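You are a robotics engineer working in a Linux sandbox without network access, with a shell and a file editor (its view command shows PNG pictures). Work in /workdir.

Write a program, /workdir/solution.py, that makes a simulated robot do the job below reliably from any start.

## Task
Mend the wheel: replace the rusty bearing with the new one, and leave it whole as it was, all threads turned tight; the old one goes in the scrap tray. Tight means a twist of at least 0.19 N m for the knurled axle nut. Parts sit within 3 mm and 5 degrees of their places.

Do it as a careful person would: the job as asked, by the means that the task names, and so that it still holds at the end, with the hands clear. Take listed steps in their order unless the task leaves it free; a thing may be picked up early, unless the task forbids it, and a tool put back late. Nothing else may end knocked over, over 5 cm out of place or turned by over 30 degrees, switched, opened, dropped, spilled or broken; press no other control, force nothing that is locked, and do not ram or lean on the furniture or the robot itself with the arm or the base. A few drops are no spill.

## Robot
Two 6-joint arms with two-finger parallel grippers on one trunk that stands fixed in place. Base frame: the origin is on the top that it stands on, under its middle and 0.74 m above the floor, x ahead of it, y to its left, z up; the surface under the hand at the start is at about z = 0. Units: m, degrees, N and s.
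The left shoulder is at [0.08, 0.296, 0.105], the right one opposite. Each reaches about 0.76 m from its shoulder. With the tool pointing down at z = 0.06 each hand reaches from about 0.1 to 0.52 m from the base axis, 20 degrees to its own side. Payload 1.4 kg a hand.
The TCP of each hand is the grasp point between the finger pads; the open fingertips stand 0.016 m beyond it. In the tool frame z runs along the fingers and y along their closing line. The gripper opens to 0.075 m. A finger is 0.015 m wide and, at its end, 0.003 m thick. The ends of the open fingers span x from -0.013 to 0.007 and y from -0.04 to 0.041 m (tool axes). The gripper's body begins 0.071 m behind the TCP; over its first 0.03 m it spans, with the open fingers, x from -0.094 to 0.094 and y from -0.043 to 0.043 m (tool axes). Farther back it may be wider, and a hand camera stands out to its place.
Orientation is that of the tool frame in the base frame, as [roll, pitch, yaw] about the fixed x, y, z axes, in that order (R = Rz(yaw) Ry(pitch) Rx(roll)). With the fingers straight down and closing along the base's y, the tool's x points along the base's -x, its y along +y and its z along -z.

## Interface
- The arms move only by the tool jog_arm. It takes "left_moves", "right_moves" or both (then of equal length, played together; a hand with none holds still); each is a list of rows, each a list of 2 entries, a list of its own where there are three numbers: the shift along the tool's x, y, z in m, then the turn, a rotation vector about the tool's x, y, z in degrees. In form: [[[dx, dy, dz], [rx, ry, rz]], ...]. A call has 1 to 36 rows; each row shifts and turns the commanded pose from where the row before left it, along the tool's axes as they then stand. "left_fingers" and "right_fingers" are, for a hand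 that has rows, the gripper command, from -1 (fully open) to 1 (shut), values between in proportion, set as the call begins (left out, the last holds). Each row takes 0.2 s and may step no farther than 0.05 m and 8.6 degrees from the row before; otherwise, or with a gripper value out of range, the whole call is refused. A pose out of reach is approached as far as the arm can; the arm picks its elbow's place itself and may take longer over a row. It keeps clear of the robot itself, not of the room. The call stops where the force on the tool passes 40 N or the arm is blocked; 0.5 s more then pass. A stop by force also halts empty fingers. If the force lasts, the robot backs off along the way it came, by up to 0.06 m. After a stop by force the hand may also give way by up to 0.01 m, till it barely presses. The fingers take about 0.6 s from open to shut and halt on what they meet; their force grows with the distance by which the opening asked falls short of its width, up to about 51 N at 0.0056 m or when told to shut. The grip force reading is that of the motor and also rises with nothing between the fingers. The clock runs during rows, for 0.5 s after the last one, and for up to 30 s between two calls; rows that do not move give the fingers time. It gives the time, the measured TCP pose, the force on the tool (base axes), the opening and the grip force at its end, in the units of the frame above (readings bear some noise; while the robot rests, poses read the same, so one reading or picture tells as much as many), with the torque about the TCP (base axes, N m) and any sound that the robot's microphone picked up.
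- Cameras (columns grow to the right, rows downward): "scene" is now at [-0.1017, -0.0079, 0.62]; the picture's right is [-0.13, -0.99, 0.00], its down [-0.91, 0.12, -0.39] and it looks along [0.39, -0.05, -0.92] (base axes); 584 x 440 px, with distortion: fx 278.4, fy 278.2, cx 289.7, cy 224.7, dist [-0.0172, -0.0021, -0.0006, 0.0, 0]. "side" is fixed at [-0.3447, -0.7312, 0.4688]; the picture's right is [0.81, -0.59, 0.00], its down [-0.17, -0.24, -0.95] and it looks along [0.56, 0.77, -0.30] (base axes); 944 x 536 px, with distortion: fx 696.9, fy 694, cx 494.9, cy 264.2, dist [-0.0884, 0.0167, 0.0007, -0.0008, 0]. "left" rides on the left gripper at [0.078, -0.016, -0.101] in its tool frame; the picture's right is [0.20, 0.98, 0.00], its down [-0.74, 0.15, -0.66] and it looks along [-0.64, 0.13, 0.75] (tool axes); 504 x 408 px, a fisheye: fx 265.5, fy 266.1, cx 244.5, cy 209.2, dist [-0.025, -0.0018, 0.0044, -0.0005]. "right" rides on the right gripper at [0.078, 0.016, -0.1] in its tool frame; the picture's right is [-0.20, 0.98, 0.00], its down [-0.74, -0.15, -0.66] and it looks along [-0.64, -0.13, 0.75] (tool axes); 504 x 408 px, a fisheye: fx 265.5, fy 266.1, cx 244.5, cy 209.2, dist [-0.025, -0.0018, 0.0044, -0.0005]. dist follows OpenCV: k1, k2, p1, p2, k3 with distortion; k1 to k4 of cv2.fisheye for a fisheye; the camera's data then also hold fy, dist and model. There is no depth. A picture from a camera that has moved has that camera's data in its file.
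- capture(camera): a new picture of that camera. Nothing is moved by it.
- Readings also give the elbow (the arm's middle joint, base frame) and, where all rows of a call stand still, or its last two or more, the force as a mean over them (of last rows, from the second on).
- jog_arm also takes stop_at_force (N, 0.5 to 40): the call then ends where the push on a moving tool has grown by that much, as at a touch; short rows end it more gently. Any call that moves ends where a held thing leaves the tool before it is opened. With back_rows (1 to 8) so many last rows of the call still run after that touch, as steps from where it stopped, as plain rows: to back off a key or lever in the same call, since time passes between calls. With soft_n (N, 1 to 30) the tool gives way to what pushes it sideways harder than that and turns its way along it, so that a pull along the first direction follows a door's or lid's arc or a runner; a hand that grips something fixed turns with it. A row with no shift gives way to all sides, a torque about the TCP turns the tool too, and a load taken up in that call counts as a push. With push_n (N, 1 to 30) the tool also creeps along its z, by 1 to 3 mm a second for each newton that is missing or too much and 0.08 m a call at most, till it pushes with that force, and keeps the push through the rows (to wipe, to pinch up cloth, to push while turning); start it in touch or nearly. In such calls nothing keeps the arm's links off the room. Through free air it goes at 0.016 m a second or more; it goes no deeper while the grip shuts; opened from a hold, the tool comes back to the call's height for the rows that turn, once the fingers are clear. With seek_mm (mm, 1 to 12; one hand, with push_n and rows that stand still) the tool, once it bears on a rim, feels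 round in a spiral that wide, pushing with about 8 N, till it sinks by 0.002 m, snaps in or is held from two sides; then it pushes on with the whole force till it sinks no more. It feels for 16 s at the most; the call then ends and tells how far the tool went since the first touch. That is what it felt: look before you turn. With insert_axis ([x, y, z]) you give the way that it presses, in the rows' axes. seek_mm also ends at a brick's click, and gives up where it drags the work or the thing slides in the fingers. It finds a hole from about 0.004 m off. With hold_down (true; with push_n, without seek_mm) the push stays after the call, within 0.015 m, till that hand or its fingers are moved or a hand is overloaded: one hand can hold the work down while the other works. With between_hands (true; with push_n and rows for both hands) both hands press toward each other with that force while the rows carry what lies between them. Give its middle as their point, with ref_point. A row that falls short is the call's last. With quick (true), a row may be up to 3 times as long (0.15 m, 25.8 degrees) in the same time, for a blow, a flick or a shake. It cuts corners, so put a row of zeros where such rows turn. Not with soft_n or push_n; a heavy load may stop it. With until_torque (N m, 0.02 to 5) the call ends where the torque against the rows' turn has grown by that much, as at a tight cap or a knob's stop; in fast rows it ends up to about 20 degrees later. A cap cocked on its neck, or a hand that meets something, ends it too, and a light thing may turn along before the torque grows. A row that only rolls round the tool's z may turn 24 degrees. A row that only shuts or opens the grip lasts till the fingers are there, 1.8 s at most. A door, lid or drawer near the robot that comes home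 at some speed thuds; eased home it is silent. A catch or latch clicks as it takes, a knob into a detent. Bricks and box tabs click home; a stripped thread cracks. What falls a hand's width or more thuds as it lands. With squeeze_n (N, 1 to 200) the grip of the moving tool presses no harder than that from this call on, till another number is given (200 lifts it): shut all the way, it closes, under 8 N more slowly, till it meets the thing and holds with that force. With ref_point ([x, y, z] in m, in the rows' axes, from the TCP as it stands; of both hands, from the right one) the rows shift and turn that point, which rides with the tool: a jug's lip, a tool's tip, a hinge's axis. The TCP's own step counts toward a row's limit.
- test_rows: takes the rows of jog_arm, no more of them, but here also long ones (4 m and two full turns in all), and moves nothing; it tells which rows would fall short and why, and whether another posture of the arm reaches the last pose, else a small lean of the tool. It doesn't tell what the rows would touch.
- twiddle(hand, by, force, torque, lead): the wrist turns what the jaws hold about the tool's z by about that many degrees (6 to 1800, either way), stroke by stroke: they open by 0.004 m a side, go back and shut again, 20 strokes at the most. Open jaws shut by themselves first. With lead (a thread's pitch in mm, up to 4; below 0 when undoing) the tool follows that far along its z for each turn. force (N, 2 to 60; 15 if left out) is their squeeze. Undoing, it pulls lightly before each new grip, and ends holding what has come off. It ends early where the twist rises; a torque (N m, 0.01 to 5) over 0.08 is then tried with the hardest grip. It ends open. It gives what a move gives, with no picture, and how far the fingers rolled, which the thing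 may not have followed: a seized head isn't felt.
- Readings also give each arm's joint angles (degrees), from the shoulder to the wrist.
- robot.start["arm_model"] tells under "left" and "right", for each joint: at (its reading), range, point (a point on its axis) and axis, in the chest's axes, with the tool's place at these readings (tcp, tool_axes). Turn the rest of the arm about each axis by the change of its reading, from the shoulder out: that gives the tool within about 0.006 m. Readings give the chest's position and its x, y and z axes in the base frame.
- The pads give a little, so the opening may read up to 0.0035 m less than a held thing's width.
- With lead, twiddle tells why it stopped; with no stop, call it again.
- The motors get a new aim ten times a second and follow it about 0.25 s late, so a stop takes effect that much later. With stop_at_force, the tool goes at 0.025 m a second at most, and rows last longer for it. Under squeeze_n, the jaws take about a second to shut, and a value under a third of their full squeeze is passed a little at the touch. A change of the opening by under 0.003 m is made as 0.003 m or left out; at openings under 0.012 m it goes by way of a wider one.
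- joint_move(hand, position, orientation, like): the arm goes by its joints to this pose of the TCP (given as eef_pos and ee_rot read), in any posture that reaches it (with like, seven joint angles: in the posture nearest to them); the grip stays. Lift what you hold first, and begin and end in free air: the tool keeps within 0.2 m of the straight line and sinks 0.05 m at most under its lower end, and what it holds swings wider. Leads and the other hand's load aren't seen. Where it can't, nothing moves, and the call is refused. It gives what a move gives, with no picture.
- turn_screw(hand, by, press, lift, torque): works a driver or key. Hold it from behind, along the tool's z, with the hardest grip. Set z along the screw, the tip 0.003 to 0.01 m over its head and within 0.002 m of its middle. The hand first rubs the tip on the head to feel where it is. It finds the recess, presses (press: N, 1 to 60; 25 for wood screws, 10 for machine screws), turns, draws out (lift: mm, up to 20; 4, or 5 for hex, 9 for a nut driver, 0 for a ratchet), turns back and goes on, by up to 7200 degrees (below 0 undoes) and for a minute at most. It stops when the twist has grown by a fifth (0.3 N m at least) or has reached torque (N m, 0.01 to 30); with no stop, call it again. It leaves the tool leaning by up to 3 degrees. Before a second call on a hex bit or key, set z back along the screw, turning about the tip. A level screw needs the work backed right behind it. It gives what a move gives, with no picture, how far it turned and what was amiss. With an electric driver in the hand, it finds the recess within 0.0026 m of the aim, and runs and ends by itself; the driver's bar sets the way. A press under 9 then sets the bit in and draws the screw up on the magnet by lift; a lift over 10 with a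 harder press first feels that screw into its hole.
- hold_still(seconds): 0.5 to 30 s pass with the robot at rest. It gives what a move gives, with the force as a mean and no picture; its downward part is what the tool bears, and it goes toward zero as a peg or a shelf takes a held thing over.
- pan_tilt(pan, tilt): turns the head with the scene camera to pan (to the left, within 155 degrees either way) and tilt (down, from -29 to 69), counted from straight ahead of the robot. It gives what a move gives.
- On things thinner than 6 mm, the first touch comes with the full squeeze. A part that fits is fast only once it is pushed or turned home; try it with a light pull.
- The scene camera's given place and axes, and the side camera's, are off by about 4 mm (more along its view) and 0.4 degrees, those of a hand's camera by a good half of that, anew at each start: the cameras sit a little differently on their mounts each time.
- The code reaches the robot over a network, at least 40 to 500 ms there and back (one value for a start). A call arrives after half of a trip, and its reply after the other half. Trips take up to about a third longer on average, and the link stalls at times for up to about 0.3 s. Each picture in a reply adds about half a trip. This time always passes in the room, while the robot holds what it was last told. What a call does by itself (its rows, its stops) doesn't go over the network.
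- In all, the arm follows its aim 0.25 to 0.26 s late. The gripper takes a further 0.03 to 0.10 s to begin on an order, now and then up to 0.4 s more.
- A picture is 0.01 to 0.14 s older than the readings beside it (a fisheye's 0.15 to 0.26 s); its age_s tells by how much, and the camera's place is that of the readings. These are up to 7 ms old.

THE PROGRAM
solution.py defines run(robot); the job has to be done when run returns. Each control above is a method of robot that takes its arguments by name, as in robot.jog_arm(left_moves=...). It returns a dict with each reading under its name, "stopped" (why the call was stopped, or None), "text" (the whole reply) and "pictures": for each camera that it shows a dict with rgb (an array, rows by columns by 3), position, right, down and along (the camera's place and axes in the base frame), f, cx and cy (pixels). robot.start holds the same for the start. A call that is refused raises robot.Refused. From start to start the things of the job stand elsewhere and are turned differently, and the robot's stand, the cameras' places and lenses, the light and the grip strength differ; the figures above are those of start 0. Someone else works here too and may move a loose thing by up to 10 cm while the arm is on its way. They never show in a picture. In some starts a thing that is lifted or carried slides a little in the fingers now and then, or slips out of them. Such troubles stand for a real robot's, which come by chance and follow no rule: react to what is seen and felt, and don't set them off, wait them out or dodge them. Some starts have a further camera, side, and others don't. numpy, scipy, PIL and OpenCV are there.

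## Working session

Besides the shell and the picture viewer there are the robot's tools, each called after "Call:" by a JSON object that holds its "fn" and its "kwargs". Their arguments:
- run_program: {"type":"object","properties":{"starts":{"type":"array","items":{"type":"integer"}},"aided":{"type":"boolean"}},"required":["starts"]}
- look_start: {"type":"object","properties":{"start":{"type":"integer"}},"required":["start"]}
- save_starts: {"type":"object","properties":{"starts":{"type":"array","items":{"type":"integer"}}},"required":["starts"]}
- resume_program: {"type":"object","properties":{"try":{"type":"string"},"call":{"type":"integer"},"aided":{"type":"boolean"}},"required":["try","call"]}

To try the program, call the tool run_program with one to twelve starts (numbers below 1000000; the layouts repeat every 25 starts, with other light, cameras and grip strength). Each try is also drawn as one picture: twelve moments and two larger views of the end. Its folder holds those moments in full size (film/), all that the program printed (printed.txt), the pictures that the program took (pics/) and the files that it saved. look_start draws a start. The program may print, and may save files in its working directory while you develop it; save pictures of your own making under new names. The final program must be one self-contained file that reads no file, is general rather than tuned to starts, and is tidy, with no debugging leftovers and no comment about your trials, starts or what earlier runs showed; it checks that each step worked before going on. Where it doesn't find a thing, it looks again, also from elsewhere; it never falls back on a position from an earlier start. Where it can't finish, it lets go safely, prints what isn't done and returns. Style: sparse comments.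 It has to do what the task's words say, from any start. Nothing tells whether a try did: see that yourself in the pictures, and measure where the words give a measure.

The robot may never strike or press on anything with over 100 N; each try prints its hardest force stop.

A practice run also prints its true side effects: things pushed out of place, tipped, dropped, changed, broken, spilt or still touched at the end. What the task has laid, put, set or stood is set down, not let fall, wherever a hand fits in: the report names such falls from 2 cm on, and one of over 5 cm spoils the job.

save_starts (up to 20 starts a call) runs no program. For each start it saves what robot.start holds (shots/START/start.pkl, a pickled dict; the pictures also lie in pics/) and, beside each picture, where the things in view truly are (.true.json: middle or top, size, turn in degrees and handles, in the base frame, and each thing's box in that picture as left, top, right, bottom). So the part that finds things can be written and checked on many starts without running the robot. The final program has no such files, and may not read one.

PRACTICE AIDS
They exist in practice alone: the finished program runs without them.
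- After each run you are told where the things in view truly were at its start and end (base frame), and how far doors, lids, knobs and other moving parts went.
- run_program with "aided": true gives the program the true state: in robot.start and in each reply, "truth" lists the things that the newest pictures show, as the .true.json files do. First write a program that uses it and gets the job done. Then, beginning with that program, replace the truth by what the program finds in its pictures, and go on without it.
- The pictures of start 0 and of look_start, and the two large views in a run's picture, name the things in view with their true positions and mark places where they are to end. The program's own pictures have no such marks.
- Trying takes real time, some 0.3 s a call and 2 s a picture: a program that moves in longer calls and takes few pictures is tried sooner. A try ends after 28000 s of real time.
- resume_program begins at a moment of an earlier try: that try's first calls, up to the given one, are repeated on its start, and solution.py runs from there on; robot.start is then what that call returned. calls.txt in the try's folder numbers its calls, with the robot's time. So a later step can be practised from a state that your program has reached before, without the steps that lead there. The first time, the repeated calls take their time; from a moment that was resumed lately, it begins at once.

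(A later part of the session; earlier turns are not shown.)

Call:
{"fn": "run_program", "kwargs": {"starts": [0,13,7,18], "aided": true}}

```text
start 0: the program ran to its end; ended at 975 s after 542 calls; force stops 0; side effects: none; picture: runs/020_start0/film.png
truly, at the start (base frame, m): bearing middle [0.041, -0.127, 0.008], turned -161.0 degrees; sack truck wheel middle [0.165, 0.05, 0.071], turned -90.0 degrees; bearing middle [0.165, 0.05, 0.1], turned -90.0 degrees; spacer collar middle [0.165, 0.05, 0.113], turned -90.0 degrees; knurled axle nut middle [0.165, 0.05, 0.127], turned -90.0 degrees; hub cap middle [0.165, 0.05, 0.144], turned -90.0 degrees; scrap tray inside top [0.26, -0.22, 0.004], turned -90.0 degrees; leaflet middle [0.398, 0.096, 0.133], turned -91.0 degrees; scrap tray middle [0.26, -0.22, 0.018], turned -90.0 degrees; deadbolt middle [0.665, -0.01, 0.01], turned -11.0 degrees
truly, at the end (base frame, m): bearing middle [0.165, 0.05, 0.042], turned 152.0 degrees; sack truck wheel middle [0.165, 0.049, 0.071], turned -88.0 degrees; bearing middle [0.165, 0.05, 0.1], turned -81.0 degrees; spacer collar middle [0.165, 0.05, 0.113], turned -89.0 degrees; knurled axle nut middle [0.165, 0.05, 0.127], turned -83.0 degrees; hub cap middle [0.165, 0.05, 0.144], turned -91.0 degrees; rusty bearing middle [0.263, -0.223, 0.012], turned -39.0 degrees; scrap tray inside top [0.26, -0.22, 0.004], turned -90.0 degrees; scrap tray middle [0.26, -0.22, 0.018], turned -90.0 degrees; bolt keep middle [0.315, 0.75, 0.012], turned -86.0 degrees; leaflet middle [0.398, 0.096, 0.133], turned -91.0 degrees
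truly, parts that move: way bar (green end pushed in: it drives in; red: o slides from -5 (shut) to 5 (open) mm: 5 at the start, 5 to 5 on the way, 5 at the end; electric cross screwdriver shaft turns from 0 (shut) to 360 (open) degrees: -0 at the start, -0 to -0 on the way, -0 at the end
170 twist 0.08 [ -4.1   0.7 119.9]
 875   grip nut gap 39.1 50.9 TRUE [165  50 119] t0 y82
 883   !! stopped in row 26 (left hand): the torque grew by the amount asked; the commanded pose is now the measured one gap 38.9
 883   turned -168 twist -0.08 [ -3.9   0.8 119. ]
 884   tighten -0.2 twist 0.17 TRUE [165  50 119] t0 y-83
 885   tighten -1.2 twist 0.27 TRUE [165  50 119] t0 y-83
 887   tighten -2.8 twist 0.27 TRUE [165  50 119] t0 y-83
 889   tighten -5.0 twist 0.20 TRUE [165  50 119] t0 y-83
 890   tighten -7.1 twist 0.20 TRUE [165  50 119] t0 y-83
 891   tighten -8.1 twist 0.29 TRUE [165  50 119] t0 y-83
 899   grip nut gap 38.2 50.8 TRUE [165  50 119] t0 y-83
 900   !! stopped in row 3 (left hand): the torque grew by the amount asked; the commanded pose is now the measured one gap 38.4
 900   turned -2 twist -0.14 [ -1.4   2.1 119.3]
 901   tighten -0.0 twist 0.16 TRUE [165  50 119] t0 y-83
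 903   tighten -0.1 twist 0.47 TRUE [165  50 119] t0 y-83
 911   fit base q=1.00 [-2.8  0.4 -0.3] [-0.4  0.8] pic 173
 911   on axle nut q=0.88 [  0.8  -1.  118.6] seat 119.0 lean 0.1
 913 === step 14 fitting the cap call 504 real 1380
 913 pick up cap room 32
 913 travel left [277.3 405.3  90.8] vias 1 room 22
 918   fit cap q=1.00 [11.3 -4.7 -2.6] [-0.  -0.2] pic 174
 920   fit cap q=0.93 [-0.5 -1.8  1.2] [0.5 0.2] pic 175
 924   grip cap gap 29.0 51.0 TRUE [281 409   0] t0 y2
 927   fit hold q=0.52 [-0.1  1.2 -1. ] [ 0.3 -0.1] pic 177
 927 travel left [158.9  68.7 178.7] vias 0 room 15
 932   fit hold q=0.89 [ 0.3 -1.1 -0. ] [ 0.3 -0.6] pic 178
 934   fit axle q=0.73 [-2.2  0.1 -0.2] [0.1 0.3] pic 179
 937   feed 145 [ -0.3  -2.8 144.9] TRUE [165  47 146] t1 y-92
 939   feed 136 [  1.4  -3.1 142.5] TRUE [165  47 143] t3 y-92
 945   stirred 0.002 [ -0.2  -3.8 141.9] TRUE [166  47 143] t2 y-92
 952   stirred 0.004 [  0.2  -3.9 142.1] TRUE [166  47 143] t2 y-92
 959   stirred 0.006 [ -0.8  -1.  135.3] TRUE [165  50 136] t0 y-92
 960   press 12  TRUE [165  50 136] t1 y-92
 961   press 18  TRUE [165  50 136] t1 y-92
 963   !! heard: snap gap 29.0
 963   press 24 heard: snap TRUE [165  50 135] t0 y-92
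 967   fit base q=1.00 [ 0.5  0.4 -0. ] [-0.1  0.2] pic 188
 967   on axle cap q=0.93 [ -0.    0.5 134.1] seat 135.0 lean 0.5
 969 === step 15 clearing the hands call 541 real 1460
 969 travel left [165.1 482.  213. ] vias 1 room 21
The wheel is mended.
friction left [[4, 11, 2, 3, 2, 2], [3, 10, 9, 7, 5, 7]]
friction right [[4, 7, 4, 6, 7, 5], [3, 8, 10, 4, 11, 3]]

start 13: the program ran to its end; ended at 505 s after 289 calls; force stops 0; side effects: none; picture: runs/020_start13/film.png
truly, at the start (base frame, m): bearing middle [0.028, -0.146, 0.008], turned -109.0 degrees; sack truck wheel middle [0.165, -0.05, 0.071], turned -90.0 degrees; bearing middle [0.165, -0.05, 0.1], turned -90.0 degrees; spacer collar middle [0.165, -0.05, 0.113], turned -90.0 degrees; knurled axle nut middle [0.165, -0.05, 0.127], turned -90.0 degrees; hub cap middle [0.165, -0.05, 0.144], turned -90.0 degrees; scrap tray inside top [0.26, -0.32, 0.004], turned -90.0 degrees; scrap tray middle [0.26, -0.32, 0.018], turned -90.0 degrees; leaflet middle [0.437, 0.033, 0.133], turned -109.0 degrees; deadbolt middle [0.665, -0.11, 0.01], turned -11.0 degrees; bolt keep middle [0.315, 0.65, 0.012], turned -86.0 degrees; way bar (green end pushed in: it drives in; red: o middle [0.514, 0.713, 0.108], slid to 0.005 (shut -0.005, open 0.005); electric cross screwdriver middle [0.519, 0.713, 0.159], turned -90.0 degrees; electric cross screwdriver shaft middle [0.52, 0.713, 0.055], turned to -0.0 degrees (shut 0.0, open 360.0); door key middle [0.429, 0.735, 0.042], turned -90.0 degrees
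truly, at the end (base frame, m): bearing middle [0.028, -0.146, 0.008], turned -109.0 degrees; sack truck wheel middle [0.149, 0.615, 0.028], turned 59.0 degrees; bearing middle [0.218, 0.481, 0.008], turned 35.0 degrees; spacer collar middle [0.307, 0.467, 0.005], turned 20.0 degrees; knurled axle nut middle [0.372, 0.407, 0.008], turned 7.0 degrees; hub cap middle [0.293, 0.381, 0.009], turned 4.0 degrees; rusty bearing middle [0.26, -0.323, 0.012], turned -35.0 degrees; scrap tray inside top [0.26, -0.32, 0.004], turned -90.0 degrees; scrap tray middle [0.26, -0.32, 0.018], turned -90.0 degrees; bolt keep middle [0.315, 0.65, 0.012], turned -86.0 degrees; leaflet middle [0.437, 0.033, 0.133], turned -109.0 degrees; lock cover middle [0.305, 0.79, 0.007], turned -90.0 degrees; door key middle [0.429, 0.735, 0.042], turned -90.0 degrees; electric cross screwdriver middle [0.519, 0.713, 0.159], turned -90.0 degrees; way bar (green end pushed in: it drives in; red: o middle [0.514, 0.713, 0.108], slid to 0.005 (shut -0.005, open 0.005); square spindle middle [0.425, 0.78, 0.033], turned -90.0 degrees
truly, parts that move: way bar (green end pushed in: it drives in; red: o slides from -5 (shut) to 5 (open) mm: 5 at the start, 5 to 5 on the way, 5 at the end; electric cross screwdriver shaft turns from 0 (shut) to 360 (open) degrees: -0 at the start, -0 to -0 on the way, -0 at the end
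pproached as far as the arm can: row 1 (row 1: the arm would meet the robot's body; short by 0.006 m and 1.0 degrees) the right forearm leant on something, up to 4 N gap 75.1
the right arm fell short
 491 pick up new bearing room 30
 491 travel right [  27.6 -140.    88.9] vias 0 room 9
 492   !! right hand out of reach, approached as far as the arm can: row 1 (row 1: the arm would meet the robot's body; short by 0.011 m and 7.0 degrees) the right forearm leant on something, up to 4 N gap 75.1
new bearing: the right arm fell short
 493   !! right hand out of reach, approached as far as the arm can: row 1 (row 1: the arm would meet the robot's body; short by 0.006 m and 1.0 degrees) the right forearm leant on something, up to 4 N gap 75.1
the right arm fell short
 493 pick up new bearing room 30
 493 travel right [  27.6 -140.    88.9] vias 0 room 10
 494   !! right hand out of reach, approached as far as the arm can: row 1 (row 1: the arm would meet the robot's body; short by 0.011 m and 7.0 degrees) the right forearm leant on something, up to 4 N gap 75.1
new bearing: the right arm fell short
 495   !! right hand out of reach, approached as far as the arm can: row 1 (row 1: the arm would meet the robot's body; short by 0.006 m and 1.0 degrees) the right forearm leant on something, up to 4 N gap 75.1
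the right arm fell short
 495 pick up new bearing room 30
 495 travel right [  27.6 -140.    88.9] vias 0 room 10
 496   !! right hand out of reach, approached as far as the arm can: row 1 (row 1: the arm would meet the robot's body; short by 0.011 m and 7.0 degrees) the right forearm leant on something, up to 4 N gap 75.1
new bearing: the right arm fell short
 496   !! right hand out of reach, approached as far as the arm can: row 1 (row 1: the arm would meet the robot's body; short by 0.006 m and 1.0 degrees) the right forearm leant on something, up to 4 N gap 75.1
the right arm fell short
Stopped: the new bearing could not be put in its place. Not done: fitting the new bearing, making room, fitting the wheel, fitting the outer bearing, fitting the collar, fitting the nut, fitting the cap, clearing the hands.
 496 travel left [164.9 482.  213. ] vias 0 room 120
 498   !! the right forearm leant on something, up to 4 N gap 75.1
 498 travel right [ 269.9 -299.9  213. ] vias 1 room 7
 505   !! the right forearm leant on something, up to 4 N gap 75.1
friction left [[2, 8, 7, 6, 6, 5], [5, 10, 7, 9, 6, 6]]
friction right [[3, 7, 6, 6, 5, 2], [5, 9, 11, 2, 9, 4]]

start 7: the program ran to its end; ended at 1006 s after 529 calls; force stops 0; side effects: none; picture: runs/020_start7/film.png
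truly, at the start (base frame, m): bearing middle [0.09, -0.031, 0.008], turned -79.0 degrees; sack truck wheel middle [0.165, 0.1, 0.071], turned -90.0 degrees; bearing middle [0.165, 0.1, 0.1], turned -90.0 degrees; spacer collar middle [0.165, 0.1, 0.113], turned -90.0 degrees; knurled axle nut middle [0.165, 0.1, 0.127], turned -90.0 degrees; hub cap middle [0.165, 0.1, 0.144], turned -90.0 degrees; scrap tray inside top [0.26, -0.17, 0.004], turned -90.0 degrees; scrap tray middle [0.26, -0.17, 0.018], turned -90.0 degrees; leaflet middle [0.453, 0.123, 0.133], turned -83.0 degrees
truly, at the end (base frame, m): bearing middle [0.165, 0.1, 0.042], turned -136.0 degrees; sack truck wheel middle [0.165, 0.1, 0.071], turned -90.0 degrees; bearing middle [0.165, 0.1, 0.1], turned -91.0 degrees; spacer collar middle [0.165, 0.1, 0.113], turned -91.0 degrees; knurled axle nut middle [0.165, 0.1, 0.127], turned -98.0 degrees; hub cap middle [0.165, 0.1, 0.144], turned -92.0 degrees; rusty bearing middle [0.264, -0.177, 0.012], turned -42.0 degrees; scrap tray inside top [0.26, -0.17, 0.004], turned -90.0 degrees; scrap tray middle [0.26, -0.17, 0.018], turned -90.0 degrees; bolt keep middle [0.315, 0.8, 0.012], turned -86.0 degrees
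truly, parts that move: way bar (green end pushed in: it drives in; red: o slides from -5 (shut) to 5 (open) mm: 5 at the start, 5 to 5 on the way, 5 at the end; electric cross screwdriver shaft turns from 0 (shut) to 360 (open) degrees: -0 at the start, -0 to -0 on the way, -0 at the end
ist 0.11 [  0.7   2.5 123.9]
 814   grip nut gap 38.1 57.1 TRUE [165 100 124] t0 y10
 824   turned -170 twist 0.11 [  0.8   2.5 122.8]
 832   grip nut gap 39.2 56.7 TRUE [165 100 123] t0 y-159
 842   turned -170 twist 0.06 [  0.5   2.1 122.5]
 849   grip nut gap 38.7 56.6 TRUE [165 100 122] t0 y31
 858   turned -170 twist 0.09 [  0.4   2.2 121.8]
 866   grip nut gap 38.4 56.7 TRUE [165 100 122] t0 y-136
 876   turned -170 twist 0.07 [  0.8   2.6 120.6]
 883   grip nut gap 39.0 56.6 TRUE [165 100 121] t0 y52
 893   turned -170 twist 0.12 [  0.4   2.1 120.6]
 901   grip nut gap 38.7 56.8 TRUE [165 100 120] t0 y-118
 909   turned -170 twist 0.10 [  0.6   2.7 119.9]
 917   grip nut gap 38.7 57.1 TRUE [165 100 119] t0 y77
 925   turned -169 twist 0.34 [  0.7   2.4 118.6]
 926   tighten 0.0 twist 0.29 TRUE [165 100 119] t0 y-92
 928   tighten -1.3 twist 0.37 TRUE [165 100 119] t0 y-94
 929   tighten -2.9 twist 0.40 TRUE [165 100 119] t0 y-95
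 931   tighten -4.4 twist 0.39 TRUE [165 100 119] t0 y-97
 933   tighten -5.6 twist 0.43 TRUE [165 100 119] t0 y-98
 942   fit base q=1.00 [0.3 0.4 0. ] [-0.6  0.6] pic 169
 942   on axle nut q=0.86 [  1.2  -1.5 118.4] seat 119.0 lean 0.2
 944 === step 14 fitting the cap call 495 real 1427
 944 pick up cap room 32
 944 travel left [275.6 402.3  90.8] vias 0 room 21
 949   fit cap q=1.00 [ 6.9 -0.7 -2.2] [-0.1  0.2] pic 170
 952   fit cap q=0.99 [ 0.8 -1.7  0.5] [0.5 0.1] pic 171
 956   grip cap gap 29.0 56.5 TRUE [268 415   0] t0 y-2
 960   fit hold q=0.79 [ 0.1 -0.2 -1.9] [0.4 0.5] pic 173
 960 travel left [158.1 104.1 182.2] vias 0 room 14
 965   fit hold q=0.83 [ 0.3  0.1 -1.3] [-0.2  0.6] pic 174
 967   fit axle q=0.68 [ 0.9 -0.9 -0.3] [ 0.3 -0.2] pic 175
 970   feed 145 [ -1.7   2.6 146.7] TRUE [162 102 147] t0 y-91
 972   feed 136 [ -3.2   2.5 142.9] TRUE [162 103 143] t1 y-91
 979   stirred 0.002 [ -3.    2.  142.9] TRUE [162 102 143] t0 y-91
 986   stirred 0.004 [ -2.3   1.9 142.7] TRUE [163 102 143] t1 y-91
 992   stirred 0.006 [ -0.7  -0.1 138.4] TRUE [165 100 138] t1 y-91
 993   !! heard: snap gap 29.0
 993   press 12 heard: snap TRUE [165 100 135] t0 y-91
 998   fit base q=1.00 [-0.2  0.4  0.3] [-0. -0.] pic 182
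 998   on axle cap q=1.00 [  0.3  -0.2 133.2] seat 135.0 lean 0.2
1000 === step 15 clearing the hands call 528 real 1516
1000 travel left [165. 482. 213.] vias 0 room 20
The wheel is mended.
friction left [[6, 8, 11, 2, 5, 7], [2, 6, 5, 14, 4, 2]]
friction right [[3, 10, 5, 4, 5, 4], [5, 9, 13, 4, 8, 5]]

start 18: the program ran to its end; ended at 483 s after 277 calls; force stops 0; side effects: none; picture: runs/020_start18/film.png
truly, at the start (base frame, m): bearing middle [0.004, -0.213, 0.008], turned 171.0 degrees; sack truck wheel middle [0.165, 0.0, 0.071], turned -90.0 degrees; bearing middle [0.165, 0.0, 0.1], turned -90.0 degrees; spacer collar middle [0.165, 0.0, 0.113], turned -90.0 degrees; knurled axle nut middle [0.165, 0.0, 0.127], turned -90.0 degrees; hub cap middle [0.165, 0.0, 0.144], turned -90.0 degrees; scrap tray inside top [0.26, -0.27, 0.004], turned -90.0 degrees; scrap tray middle [0.26, -0.27, 0.018], turned -90.0 degrees; leaflet middle [0.367, 0.088, 0.133], turned -91.0 degrees; bolt keep middle [0.315, 0.7, 0.012], turned -86.0 degrees; deadbolt middle [0.665, -0.06, 0.01], turned -11.0 degrees; door key middle [0.429, 0.785, 0.042], turned -90.0 degrees
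truly, at the end (base frame, m): bearing middle [0.004, -0.213, 0.008], turned 171.0 degrees; sack truck wheel middle [0.153, 0.613, 0.028], turned 59.0 degrees; bearing middle [0.22, 0.476, 0.008], turned 33.0 degrees; spacer collar middle [0.332, 0.477, 0.005], turned 17.0 degrees; knurled axle nut middle [0.268, 0.408, 0.008], turned 138.0 degrees; hub cap middle [0.349, 0.397, 0.009], turned 1.0 degrees; rusty bearing middle [0.259, -0.271, 0.012], turned -35.0 degrees; scrap tray inside top [0.26, -0.27, 0.004], turned -90.0 degrees; scrap tray middle [0.26, -0.27, 0.018], turned -90.0 degrees; bolt keep middle [0.315, 0.7, 0.012], turned -86.0 degrees; leaflet middle [0.367, 0.088, 0.133], turned -91.0 degrees; door key middle [0.429, 0.785, 0.042], turned -90.0 degrees; lock cover middle [0.305, 0.84, 0.007], turned -90.0 degrees
truly, parts that move: way bar (green end pushed in: it drives in; red: o slides from -5 (shut) to 5 (open) mm: 5 at the start, 5 to 5 on the way, 5 at the end; electric cross screwdriver shaft turns from 0 (shut) to 360 (open) degrees: -0 at the start, -0 to -0 on the way, -0 at the end
 stops so far: 1 stopped in row 15 (right hand): the arm was blocked (arm near the robot's body); the commanded pose is now the measured one gap 74.9
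new bearing: stopped in row 15 (right hand): the arm was blocked (arm near the robot's body); the commanded pose is now the measured one
 463   !! stops so far: 1 gap 74.9
 464 pick up new bearing room 6
 464 travel right [   9.5 -210.1   88.9] vias 0 room 3
 465   !! right hand out of reach, approached as far as the arm can: row 3 (row 3: the arm would meet the robot's body; short by 0.009 m and 2.0 degrees) stops so far: 1 gap 74.9
new bearing: the right arm fell short
 467   !! stops so far: 1 gap 74.9
it found no way there; nothing moved
 467 pick up new bearing room 6
 467 travel right [   9.5 -210.1   88.9] vias 0 room 3
 468   !! right hand out of reach, approached as far as the arm can: row 1 (row 1: the arm would meet the robot's body; short by 0.004 m and 0.0 degrees) stops so far: 1 gap 74.9
new bearing: the right arm fell short
 470   !! stops so far: 1 gap 74.9
 470 pick up new bearing room 6
 470 travel right [   9.5 -210.1   88.9] vias 0 room 3
 471   !! right hand out of reach, approached as far as the arm can: row 1 (row 1: the arm would meet the robot's body; short by 0.021 m and 3.0 degrees) stops so far: 1 gap 74.9
new bearing: the right arm fell short
 473   !! stops so far: 1 gap 74.9
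 474 pick up new bearing room 6
 474 travel right [   9.5 -210.1   88.9] vias 0 room 3
 475   !! right hand out of reach, approached as far as the arm can: row 1 (row 1: the arm would meet the robot's body; short by 0.005 m and 1.0 degrees) stops so far: 1 gap 74.9
new bearing: the right arm fell short
 475 pick up new bearing room 6
 475 travel right [   9.5 -210.1   88.9] vias 0 room 3
 476   !! right hand out of reach, approached as far as the arm can: row 1 (row 1: the arm would meet the robot's body; short by 0.007 m and 1.0 degrees) stops so far: 1 gap 74.9
new bearing: the right arm fell short
Stopped: the new bearing could not be put in its place. Not done: fitting the new bearing, making room, fitting the wheel, fitting the outer bearing, fitting the collar, fitting the nut, fitting the cap, clearing the hands.
 477 travel left [165.1 481.9 213. ] vias 0 room 118
 478   !! stops so far: 1 gap 74.9
 478 travel right [ 270.1 -300.   213. ] vias 0 room 10
 483   !! stops so far: 1 gap 74.9
friction left [[3, 8, 2, 9, 6, 5], [5, 7, 16, 2, 4, 6]]
friction right [[4, 5, 6, 6, 6, 5], [3, 8, 10, 2, 9, 4]]
```

```bash
cd /workdir; grep -v "grip nut\|turned\|  pull" runs/020_start0/printed.txt | cut -c1-200
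```

```text
   0 === step 0 finding the parts call 0 real 0
   3 travel left [270.1 300.1 213. ] vias 0 room 94
   8 travel right [ 270.1 -299.9  213. ] vias 0 room 103
  10 travel left [165.1 482.  213. ] vias 0 room 120
  15   tray 0.75 [ 262. -208.    0.] 90
  15 survey [164.  60.   0.] (array([ 0.3, -0.2,  0. ]), 90) (array([0.3, 0.1, 0. ]), 0) [ 0.  -0.1  0. ]
  15 postures {'left': 13, 'right': -25} 85
  15 travel right [165.7  58.3 213.9] vias 0 room 49
  22 right camera [ 2.1  0.1 -3.3] res 0.22
  22   fit axle q=0.95 [-1.8 -9.  -7.2] [-0.8  1.3] pic 6
  22 travel right [165.7  58.3 193.9] vias 0 room 32
  25   fit axle q=0.92 [ 0.2 -1.  -0. ] [-0.2 -0. ] pic 7
  25 travel right [ 270.1 -299.9  213. ] vias 0 room 31
  30 travel left [162.3  63.9 213.3] vias 0 room 43
  37 left camera [-0.9 -2.5  0.4] res 0.17
  37   fit axle q=0.81 [-2.3 -3.7 -3.1] [ 2.6 -0.4] pic 9
  37 travel left [162.3  63.9 193.3] vias 0 room 32
  39   fit axle q=0.77 [ 0.3 -0.4  0. ] [ 0.4 -0.2] pic 10
  39 === step 1 taking off the cap call 23 real 50
  39 travel left [162.3  63.9 191.3] vias 0 room 30
  41   fit axle q=0.77 [ 0.  -0.2  0.1] [ 0.2 -0.2] pic 11
  41   fit base q=1.00 [0.1 0.1 0.3] [ 0.2 -0.1] pic 12
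  41   on axle cap q=0.91 [  0.2  -0.8 133.4] seat 135.0 lean 0.3
  43   fit axle q=0.73 [0.8 0.1 0.1] [ 0.1 -0.3] pic 13
  47   grip cap gap 28.8 51.0 TRUE [165  50 135] t0 y-90
  49   !! heard: pop gap 28.8
  49   fit hold q=0.85 [-0.1 -0.3 -0.3] [-0.2 -0.3] pic 15
  49 travel left [273.3 399.8  80.2] vias 1 room 18
  54   fit hold q=0.58 [-0.7  1.   1. ] [ 0.1 -0.1] pic 16
  61   set down [277.7 401.2  -4. ] depth 0.009 TRUE [284 404   1] t2 y2
  66   fit cap q=1.00 [-2.1  3.7 -7.2] [ 0.1 -0.5] pic 18
  66 === step 2 taking off the nut call 43 real 96
  66 travel left [162.3  63.9 181.3] vias 1 room 23
  71   fit axle q=0.75 [-1.8 -0.6  0.4] [-0.1  0.1] pic 19
  71   fit base q=1.00 [-0.8  0.7  0.3] [-0.5  0.3] pic 20
  71   on axle nut q=0.86 [  0.9  -1.4 118.4] seat 119.0 lean 0.3
  74   fit axle q=0.70 [-1.6  0.7  0.3] [-0.4  0.4] pic 21
 293   fit hold q=0.61 [-2.9  0.2  0.9] [-0.2  0.2] pic 50
 293 travel left [352.6 436.3  82.8] vias 1 room 27
 300   fit hold q=1.00 [-0.1  0.9  0.2] [0.1 0.3] pic 51
 305   set down [357.2 439.2   5.5] depth 0.004 TRUE [358 439   0] t1 y-28
 310   fit nut q=0.90 [-0.3  1.4  2.5] [-1.  -1.8] pic 53
 310 === step 3 taking off the collar call 169 real 449
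 310 travel left [162.3  63.9 181.3] vias 1 room 23
 316   fit axle q=0.70 [ 0.4 -0.1 -0.4] [-0.4  0.3] pic 54
 316   fit base q=1.00 [ 0.   0.  -0.1] [-0.3  0.2] pic 55
 316   on axle collar q=0.79 [  0.7  -1.2 105.9] seat 108.0 lean 0.6
 318   fit axle q=0.63 [ 0.1 -0.4  0.3] [-0.3  0.2] pic 56
 322   grip collar gap 30.7 50.8 TRUE [165  50 108] t0 y-90
 325   fit hold q=0.47 [-1.3  0.1  2.2] [-0.6  0. ] pic 58
 325 travel left [287.  490.4  82. ] vias 1 room 20
 331   fit hold q=0.51 [-1.4  1.   1.7] [ 1.  -0.7] pic 59
 336   set down [291.9 492.2   0.6] depth 0.004 TRUE [292 493   0] t2 y17
 341   fit collar q=0.85 [-2.7  0.7  0.1] [ 0.3 -0.1] pic 61
 341 === step 4 taking off the outer bearing call 188 real 491
 341 travel left [162.3  63.9 181.3] vias 1 room 23
 347   fit axle q=0.77 [ 0.2  0.2 -0.9] [0.  0.2] pic 62
 347   fit base q=1.00 [ 0.2 -0.2 -0.2] [0.2 0.1] pic 63
 347   on axle outer bearing q=0.82 [-0.   0.  91.3] seat 92.0 lean 0.2
 349   fit axle q=0.69 [-0.5 -0.6  0.7] [-0.1  0.1] pic 64
 354   grip outer bearing gap 40.8 50.9 TRUE [165  50  92] t0 y-90
 357   fit hold q=0.52 [-0.7 -0.3 -0.4] [ 2.2 -0.1] pic 66
 357 travel left [196.4 495.3  85.8] vias 1 room 22
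 363   fit hold q=0.76 [ 0.8  1.  -0.4] [-0.6  0.1] pic 67
 368   set down [197.6 493.5   3.9] depth 0.004 TRUE [200 496   1] t3 y33
 373   fit outer bearing q=0.99 [-1.8  2.5  0.2] [ 1.  -0.6] pic 69
 373 === step 5 taking off the wheel call 207 real 540
 373 travel left [162.3  63.9 181.3] vias 1 room 24
 380   fit axle q=0.80 [ 1.   0.  -0.4] [ 0.  -0.2] pic 70
 380   on axle wheel q=0.88 [ 0.   0.1 43.5] seat 43.0 lean 0.9
 383   fit axle q=0.71 [0.5 0.1 1.4] [ 0.5 -1.1] pic 72
 386   grip wheel gap 53.3 50.8 TRUE [165  50  43] t0 y-90
 391   fit hold q=0.71 [-0.  -0.  -0.4] [-0.9 -0.2] pic 74
 391 travel left [117.2 624.  111.8] vias 1 room 26
 398   fit hold q=0.72 [-0.5  1.2  0. ] [ 0.2 -0.1] pic 75
 403   set down [115.9 622.4  10.8] depth 0.004 TRUE [114 625   1] t2 y58
 408   fit wheel q=0.82 [-0.9 -0.9  9.8] [ 1.9 -1.2] pic 77
 408 === step 6 making room call 226 real 595
 408 travel left [165.1 482.  213. ] vias 0 room 31
 411 === step 7 scrapping the rusty bearing call 227 real 597
 411 travel right [165.7  58.3 181.9] vias 0 room 33
 416   fit axle q=0.68 [-0.2  1.2  0.1] [-0.3  0.6] pic 78
 416   on axle rusty bearing q=0.97 [-0.  -0.1 34.3] seat 34.0 lean 0.0
 420   fit axle q=0.78 [-1.3  0.6 -1.7] [ 0.2 -0.1] pic 80
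 424   grip rusty bearing gap 40.3 51.0 TRUE [165  50  34] t0 y-90
 429   fit hold q=0.77 [ 0.5 -0.3 -0.3] [0.9 1. ] pic 82
 429 travel right [ 261.3 -207.8  127. ] vias 1 room 12
 436   tray 0.69 [ 262. -220.    0.] 90
 444   set down [ 265.4 -219.8    8.8] depth 0.009 TRUE [ 261 -222   10] t19 y-40
 449   tray 0.67 [ 262. -220.    0.] 90
 449   fit rusty bearing q=0.63 [ 5.  -3.5 -6.1] [-1.4  1.3] pic 86
 449 === step 8 fitting the new bearing call 248 real 662
 449 pick up new bearing room 30
 449 travel right [  46.4 -117.8   88.9] vias 0 room 37
 453   fit new bearing q=0.80 [-4.2 -0.5  1. ] [ 0.1 -0.1] pic 87
 455   fit new bearing q=0.70 [-0.9  1.3  1.7] [-0.4 -0.3] pic 88
 459   grip new bearing gap 40.1 51.1 TRUE [  41 -133    0] t0 y-159
 463   fit hold q=0.58 [ 1.5 -0.2 -1.6] [0.5 0.3] pic 90
 463 travel right [165.1  59.1 178.8] vias 2 room 11
 471   fit hold q=0.63 [ 0.7 -0.5  0.1] [-0.4  0.1] pic 91
 475   feed 136 [  1.8  -0.7 136.7] TRUE [164  51 135] t1 y152
 477   feed 125 [  0.3   0.8 124.5] TRUE [165  52 123] t1 y151
 479   feed 114 [  1.9  -1.1 112.8] TRUE [165  50 112] t1 y151
 481   feed 103 [ -0.2  -0.8 103.5] TRUE [165  50 102] t1 y151
 484   feed 92 [-0.1 -0.8 91.3] TRUE [165  50  90] t1 y151
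 486   feed 72 [-0.5 -0.7 70. ] TRUE [165  50  69] t1 y151
 488   feed 52 [ 1.5 -0.7 52.2] TRUE [165  50  51] t1 y151
 491   feed 41 [-0.3  0.  41.5] TRUE [165  50  40] t1 y151
 493   feed 34 [ 0.9 -0.5 35.1] TRUE [165  50  34] t1 y151
 502   on axle new bearing q=0.85 [ 0.7 -0.9 30.9] seat 34.0 lean 0.0
 505 === step 9 making room call 284 real 755
 505 travel right [ 270.1 -299.9  213. ] vias 0 room 34
 510 === step 10 fitting the wheel call 285 real 759
 510 pick up wheel room 99
 510 travel left [119.8 617.5 122.3] vias 0 room 49
 513   fit wheel q=0.80 [-0.6 -0.1 -0.1] [0.4 0.5] pic 102
 515   fit wheel q=0.83 [-0.7 -0.8  0.5] [0.6 0.3] pic 103
 519   grip wheel gap 53.3 50.5 TRUE [114 624   0] t0 y58
 521   fit hold q=0.76 [ 0.3  1.1 -0.6] [-0.1 -0.7] pic 105
 521 travel left [161.2  63.8 212.6] vias 1 room 19
 528   fit hold q=0.73 [-0.2 -0.8  0.3] [-0.2 -0.7] pic 106
 532   feed 142 [ -0.1  -2.3 143.7] TRUE [165  47 143] t1 y-88
 535   feed 131 [  1.4  -1.6 133.1] TRUE [165  47 132] t1 y-88
 537   feed 120 [ -0.1  -3.5 121.3] TRUE [165  46 120] t1 y-88
 539   feed 109 [  1.1  -1.2 110. ] TRUE [165  48 109] t1 y-88
 541   feed 98 [-1.2 -1.7 99.4] TRUE [165  48  99] t1 y-88
 544   feed 78 [ 1.4 -0.5 80.3] TRUE [166  49  80] t1 y-88
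 546   feed 58 [-0.7 -1.9 59.3] TRUE [166  49  59] t1 y-88
 549   feed 47 [ 0.1 -1.5 50. ] TRUE [166  49  49] t1 y-88
 551   feed 43 [-0.8 -2.  45.2] TRUE [165  49  45] t1 y-88
 560   on axle wheel q=0.87 [ 1.  -0.7 43.3] seat 43.0 lean 1.1
 563 === step 11 fitting the outer bearing call 321 real 842
 563 pick up outer bearing room 44
 563 travel left [194.  491.9  94.8] vias 1 room 30
 569   fit outer bearing q=0.96 [ 8.  -1.7 -6.5] [ 0.8 -0.2] pic 117
 572   fit outer bearing q=0.90 [-0.4 -2.5 -0.2] [-0.5 -0.7] pic 118
 576   grip outer bearing gap 40.8 50.3 TRUE [200 496   0] t0 y33
 579   fit hold q=0.60 [ 0.   0.6 -0.5] [0.6 0.7] pic 120
 579 travel left [161.4  64.5 184.4] vias 0 room 15
 585   gap change 40.8 -> 40.1 47.2
 585   fit hold q=0.48 [ 0.1 -1.   0.6] [2.8 1.1] pic 121
 587   fit axle q=0.82 [ 1.6 -0.2  0.1] [ 0.6 -1.1] pic 122
 589   feed 138 [  1.4  -1.8 138.4] TRUE [167  47 138] t1 y-82
 591   feed 127 [ -1.   -2.2 126.5] TRUE [167  47 126] t1 y-82
 594   feed 116 [ -0.1  -0.1 116.1] TRUE [166  49 115] t1 y-82
 596   feed 105 [ -1.4   0.8 104.6] TRUE [165  50 104] t2 y-82
 598   feed 94 [-1.5  0.3 97.2] TRUE [165  50  97] t1 y-82
 600   feed 92 [-1.9  0.5 93. ] TRUE [165  50  93] t2 y-82
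 609   fit base q=1.00 [-0.9 -0.5  0.4] [ 0.5 -0.4] pic 129
 609   on axle outer bearing q=0.79 [-0.4  0.9 90.8] seat 92.0 lean 0.3
 611 === step 12 fitting the collar call 352 real 915
 611 pick up collar room 33
 611 travel left [286.2 490.1  88.3] vias 1 room 27
 617   fit collar q=0.64 [10.6 -1.  -2.3] [1.1 0.2] pic 130
 619   fit collar q=0.60 [ 0.2 -1.4 -1. ] [0.3 0.6] pic 131
 623   grip collar gap 30.7 50.7 TRUE [292 493   0] t0 y17
 626   fit hold q=0.43 [-1.3  0.9  2.2] [1.2 0.1] pic 133
 626 travel left [160.5  66.  181. ] vias 1 room 17
 632   fit hold q=0.63 [-2.  -0.5  1.3] [-1.7 -0.3] pic 134
 634   fit axle q=0.70 [-1.   1.2 -0.7] [-0.2  0.7] pic 135
 636   feed 142 [  0.1  -2.  142.6] TRUE [164  52 146] t1 y-89
 638   feed 131 [  1.   -1.7 132. ] TRUE [164  52 136] t1 y-89
 641   feed 120 [ -0.   -3.3 121.2] TRUE [165  52 125] t1 y-89
 643   feed 109 [  1.7  -3.7 110.9] TRUE [165  51 115] t2 y-89
 644   feed 108 [  0.3  -4.2 111. ] TRUE [165  51 115] t2 y-89
 653   fit base q=1.00 [-0.3 -0.1 -0. ] [-0.3  0.7] pic 141
 653   on axle collar q=0.79 [  0.8  -0.9 106.3] seat 108.0 lean 0.9
 656 === step 13 fitting the nut call 381 real 993
 656 pick up nut room 44
 656 travel left [351.5 437.   90.3] vias 1 room 33
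 662   fit nut q=0.91 [14.1 -2.3 -3.2] [-1.8 -0.7] pic 142
 664   fit nut q=0.94 [-0.7 -2.   0.6] [-1.2  0.2] pic 143
 671   fit hold q=1.00 [ 0.3  0.7 -0.9] [0.2 0.4] pic 145
 671 travel left [161.1  64.7 178.8] vias 1 room 17
 677   fit hold q=0.65 [-0. -1. -0.] [-0.8  0.3] pic 146
 679   fit axle q=0.61 [ 1.  -0.9  0.3] [ 0.4 -0.2] pic 147
 681   feed 140 [ -0.8  -3.2 139.5] TRUE [165  48 140] t1 y-120
 683   feed 135 [ -0.   -2.6 134.9] TRUE [165  48 135] t1 y-120
 689   on thread [ -0.5  -0.6 128.1] TRUE [164  47 128] t1 y-34
 883   !! stopped in row 26 (left hand): the torque grew by the amount asked; the commanded pose is now the measured one gap 38.9
 884   tighten -0.2 twist 0.17 TRUE [165  50 119] t0 y-83
 885   tighten -1.2 twist 0.27 TRUE [165  50 119] t0 y-83
 887   tighten -2.8 twist 0.27 TRUE [165  50 119] t0 y-83
 889   tighten -5.0 twist 0.20 TRUE [165  50 119] t0 y-83
 890   tighten -7.1 twist 0.20 TRUE [165  50 119] t0 y-83
 891   tighten -8.1 twist 0.29 TRUE [165  50 119] t0 y-83
 900   !! stopped in row 3 (left hand): the torque grew by the amount asked; the commanded pose is now the measured one gap 38.4
 901   tighten -0.0 twist 0.16 TRUE [165  50 119] t0 y-83
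 903   tighten -0.1 twist 0.47 TRUE [165  50 119] t0 y-83
 911   fit base q=1.00 [-2.8  0.4 -0.3] [-0.4  0.8] pic 173
 911   on axle nut q=0.88 [  0.8  -1.  118.6] seat 119.0 lean 0.1
 913 === step 14 fitting the cap call 504 real 1380
 913 pick up cap room 32
 913 travel left [277.3 405.3  90.8] vias 1 room 22
 918   fit cap q=1.00 [11.3 -4.7 -2.6] [-0.  -0.2] pic 174
 920   fit cap q=0.93 [-0.5 -1.8  1.2] [0.5 0.2] pic 175
 924   grip cap gap 29.0 51.0 TRUE [281 409   0] t0 y2
 927   fit hold q=0.52 [-0.1  1.2 -1. ] [ 0.3 -0.1] pic 177
 927 travel left [158.9  68.7 178.7] vias 0 room 15
 932   fit hold q=0.89 [ 0.3 -1.1 -0. ] [ 0.3 -0.6] pic 178
 934   fit axle q=0.73 [-2.2  0.1 -0.2] [0.1 0.3] pic 179
 937   feed 145 [ -0.3  -2.8 144.9] TRUE [165  47 146] t1 y-92
 939   feed 136 [  1.4  -3.1 142.5] TRUE [165  47 143] t3 y-92
 945   stirred 0.002 [ -0.2  -3.8 141.9] TRUE [166  47 143] t2 y-92
 952   stirred 0.004 [  0.2  -3.9 142.1] TRUE [166  47 143] t2 y-92
 959   stirred 0.006 [ -0.8  -1.  135.3] TRUE [165  50 136] t0 y-92
 960   press 12  TRUE [165  50 136] t1 y-92
 961   press 18  TRUE [165  50 136] t1 y-92
 963   !! heard: snap gap 29.0
 963   press 24 heard: snap TRUE [165  50 135] t0 y-92
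 967   fit base q=1.00 [ 0.5  0.4 -0. ] [-0.1  0.2] pic 188
 967   on axle cap q=0.93 [ -0.    0.5 134.1] seat 135.0 lean 0.5
 969 === step 15 clearing the hands call 541 real 1460
 969 travel left [165.1 482.  213. ] vias 1 room 21
The wheel is mended.
friction left [[4, 11, 2, 3, 2, 2], [3, 10, 9, 7, 5, 7]]
friction right [[4, 7, 4, 6, 7, 5], [3, 8, 10, 4, 11, 3]]
```

```bash
cd /workdir && sed -n '/step 7/,$p' runs/020_start13/printed.txt | cut -c1-260 | head -40; echo; sed -n '/step 7/,$p' runs/020_start18/printed.txt | cut -c1-260 | head -30
```

```text
 439 === step 7 scrapping the rusty bearing call 253 real 666
 439 travel right [165.3 -44.  181.9] vias 0 room 32
 444   fit axle q=0.70 [-1.7  1.5  0.3] [-0.   0.5] pic 84
 444   on axle rusty bearing q=0.97 [-0.1  0.1 34. ] seat 34.0 lean 0.0
 448   fit axle q=0.75 [-0.9  1.6 -1.5] [-0.  0.] pic 86
 452   grip rusty bearing gap 41.1 56.0 TRUE [165 -50  34] t0 y-90
 457   fit hold q=0.84 [-0.5 -0.8  2.5] [4.2 1.4] pic 88
 457 travel right [ 261.2 -311.2  130.1] vias 1 room 10
 464   tray 0.74 [ 270. -320.    0.] 90
 473   set down [ 274.5 -319.4    5. ] depth 0.014 TRUE [ 257 -324    9] t18 y-37
 478   tray 0.72 [ 270. -320.    0.] 90
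 478   fit rusty bearing q=0.65 [  3.3  -0.2 -10.6] [-1.9  0.4] pic 92
 478 === step 8 fitting the new bearing call 275 real 722
 478 pick up new bearing room 30
 478 travel right [  27.6 -140.    88.9] vias 2 room 15
 487   !! right hand out of reach, approached as far as the arm can: row 35 (row 35: the arm would meet the robot's body; short by 0.007 m and 5.0 degrees) the right forearm leant on something, up to 10 N gap 75.1
new bearing: the right arm fell short
 488   !! right hand out of reach, approached as far as the arm can: row 1 (row 1: the arm would meet the robot's body; short by 0.005 m and 1.0 degrees) the right forearm leant on something, up to 5 N gap 75.1
the right arm fell short
 488 pick up new bearing room 30
 488 travel right [  27.6 -140.    88.9] vias 0 room 9
 488   !! right hand out of reach, approached as far as the arm can: row 1 (row 1: the arm would meet the robot's body; short by 0.011 m and 7.0 degrees) gap 75.1
new bearing: the right arm fell short
 489   !! right hand out of reach, approached as far as the arm can: row 1 (row 1: the arm would meet the robot's body; short by 0.006 m and 1.0 degrees) gap 75.1
the right arm fell short
 489 pick up new bearing room 30
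 489 travel right [  27.6 -140.    88.9] vias 0 room 9
 490   !! right hand out of reach, approached as far as the arm can: row 1 (row 1: the arm would meet the robot's body; short by 0.011 m and 7.0 degrees) the right forearm leant on something, up to 4 N gap 75.1
new bearing: the right arm fell short
 491   !! right hand out of reach, approached as far as the arm can: row 1 (row 1: the arm would meet the robot's body; short by 0.006 m and 1.0 degrees) the right forearm leant on something, up to 4 N gap 75.1
the right arm fell short
 491 pick up new bearing room 30
 491 travel right [  27.6 -140.    88.9] vias 0 room 9
 492   !! right hand out of reach, approached as far as the arm can: row 1 (row 1: the arm would meet the robot's body; short by 0.011 m and 7.0 degrees) the right forearm leant on something, up to 4 N gap 75.1
new bearing: the right arm fell short
 493   !! right hand out of reach, approached as far as the arm can: row 1 (row 1: the arm would meet the robot's body; short by 0.006 m and 1.0 degrees) the right forearm leant on something, up to 4 N gap 75.1
the right arm fell short
 493 pick up new bearing room 30
 493 travel right [  27.6 -140.    88.9] vias 0 room 10
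 494   !! right hand out of reach, approached as far as the arm can: row 1 (row 1: the arm would meet the robot's body; short by 0.011 m and 7.0 degrees) the right forearm leant on something, up to 4 N gap 75.1

 421 === step 7 scrapping the rusty bearing call 238 real 622
 421 travel right [165.4   0.  181.9] vias 0 room 32
 426   fit axle q=0.65 [-2.1  0.6 -0.4] [1.3 0.6] pic 80
 426   on axle rusty bearing q=1.00 [-0.3  0.4 34.5] seat 34.0 lean 0.0
 430   fit axle q=0.74 [ 1.2  2.  -0.6] [-0.4  0.1] pic 82
 433   grip rusty bearing gap 40.9 57.1 TRUE [165   0  34] t0 y-90
 438   fit hold q=0.84 [ 0.6 -0.5  2.6] [3.  0.6] pic 84
 438 travel right [ 263.  -263.5  128.7] vias 1 room 10
 445   tray 0.68 [ 266. -268.    0.] 90
 452   set down [ 271.1 -267.2    8.9] depth 0.009 TRUE [ 258 -272   10] t18 y-37
 457   tray 0.71 [ 266. -268.    0.] 96
 457   fit rusty bearing q=0.81 [ 0.2  0.5 -4.5] [-2.1  1.4] pic 88
 457 === step 8 fitting the new bearing call 259 real 679
 457 pick up new bearing room 6
 457 travel right [   9.5 -210.1   88.9] vias 0 room 11
 461   !! stops so far: 1 stopped in row 15 (right hand): the arm was blocked (arm near the robot's body); the commanded pose is now the measured one gap 74.9
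new bearing: stopped in row 15 (right hand): the arm was blocked (arm near the robot's body); the commanded pose is now the measured one
 463   !! stops so far: 1 gap 74.9
 464 pick up new bearing room 6
 464 travel right [   9.5 -210.1   88.9] vias 0 room 3
 465   !! right hand out of reach, approached as far as the arm can: row 3 (row 3: the arm would meet the robot's body; short by 0.009 m and 2.0 degrees) stops so far: 1 gap 74.9
new bearing: the right arm fell short
 467   !! stops so far: 1 gap 74.9
it found no way there; nothing moved
 467 pick up new bearing room 6
 467 travel right [   9.5 -210.1   88.9] vias 0 room 3
 468   !! right hand out of reach, approached as far as the arm can: row 1 (row 1: the arm would meet the robot's body; short by 0.004 m and 0.0 degrees) stops so far: 1 gap 74.9
new bearing: the right arm fell short
 470   !! stops so far: 1 gap 74.9
 470 pick up new bearing room 6
```

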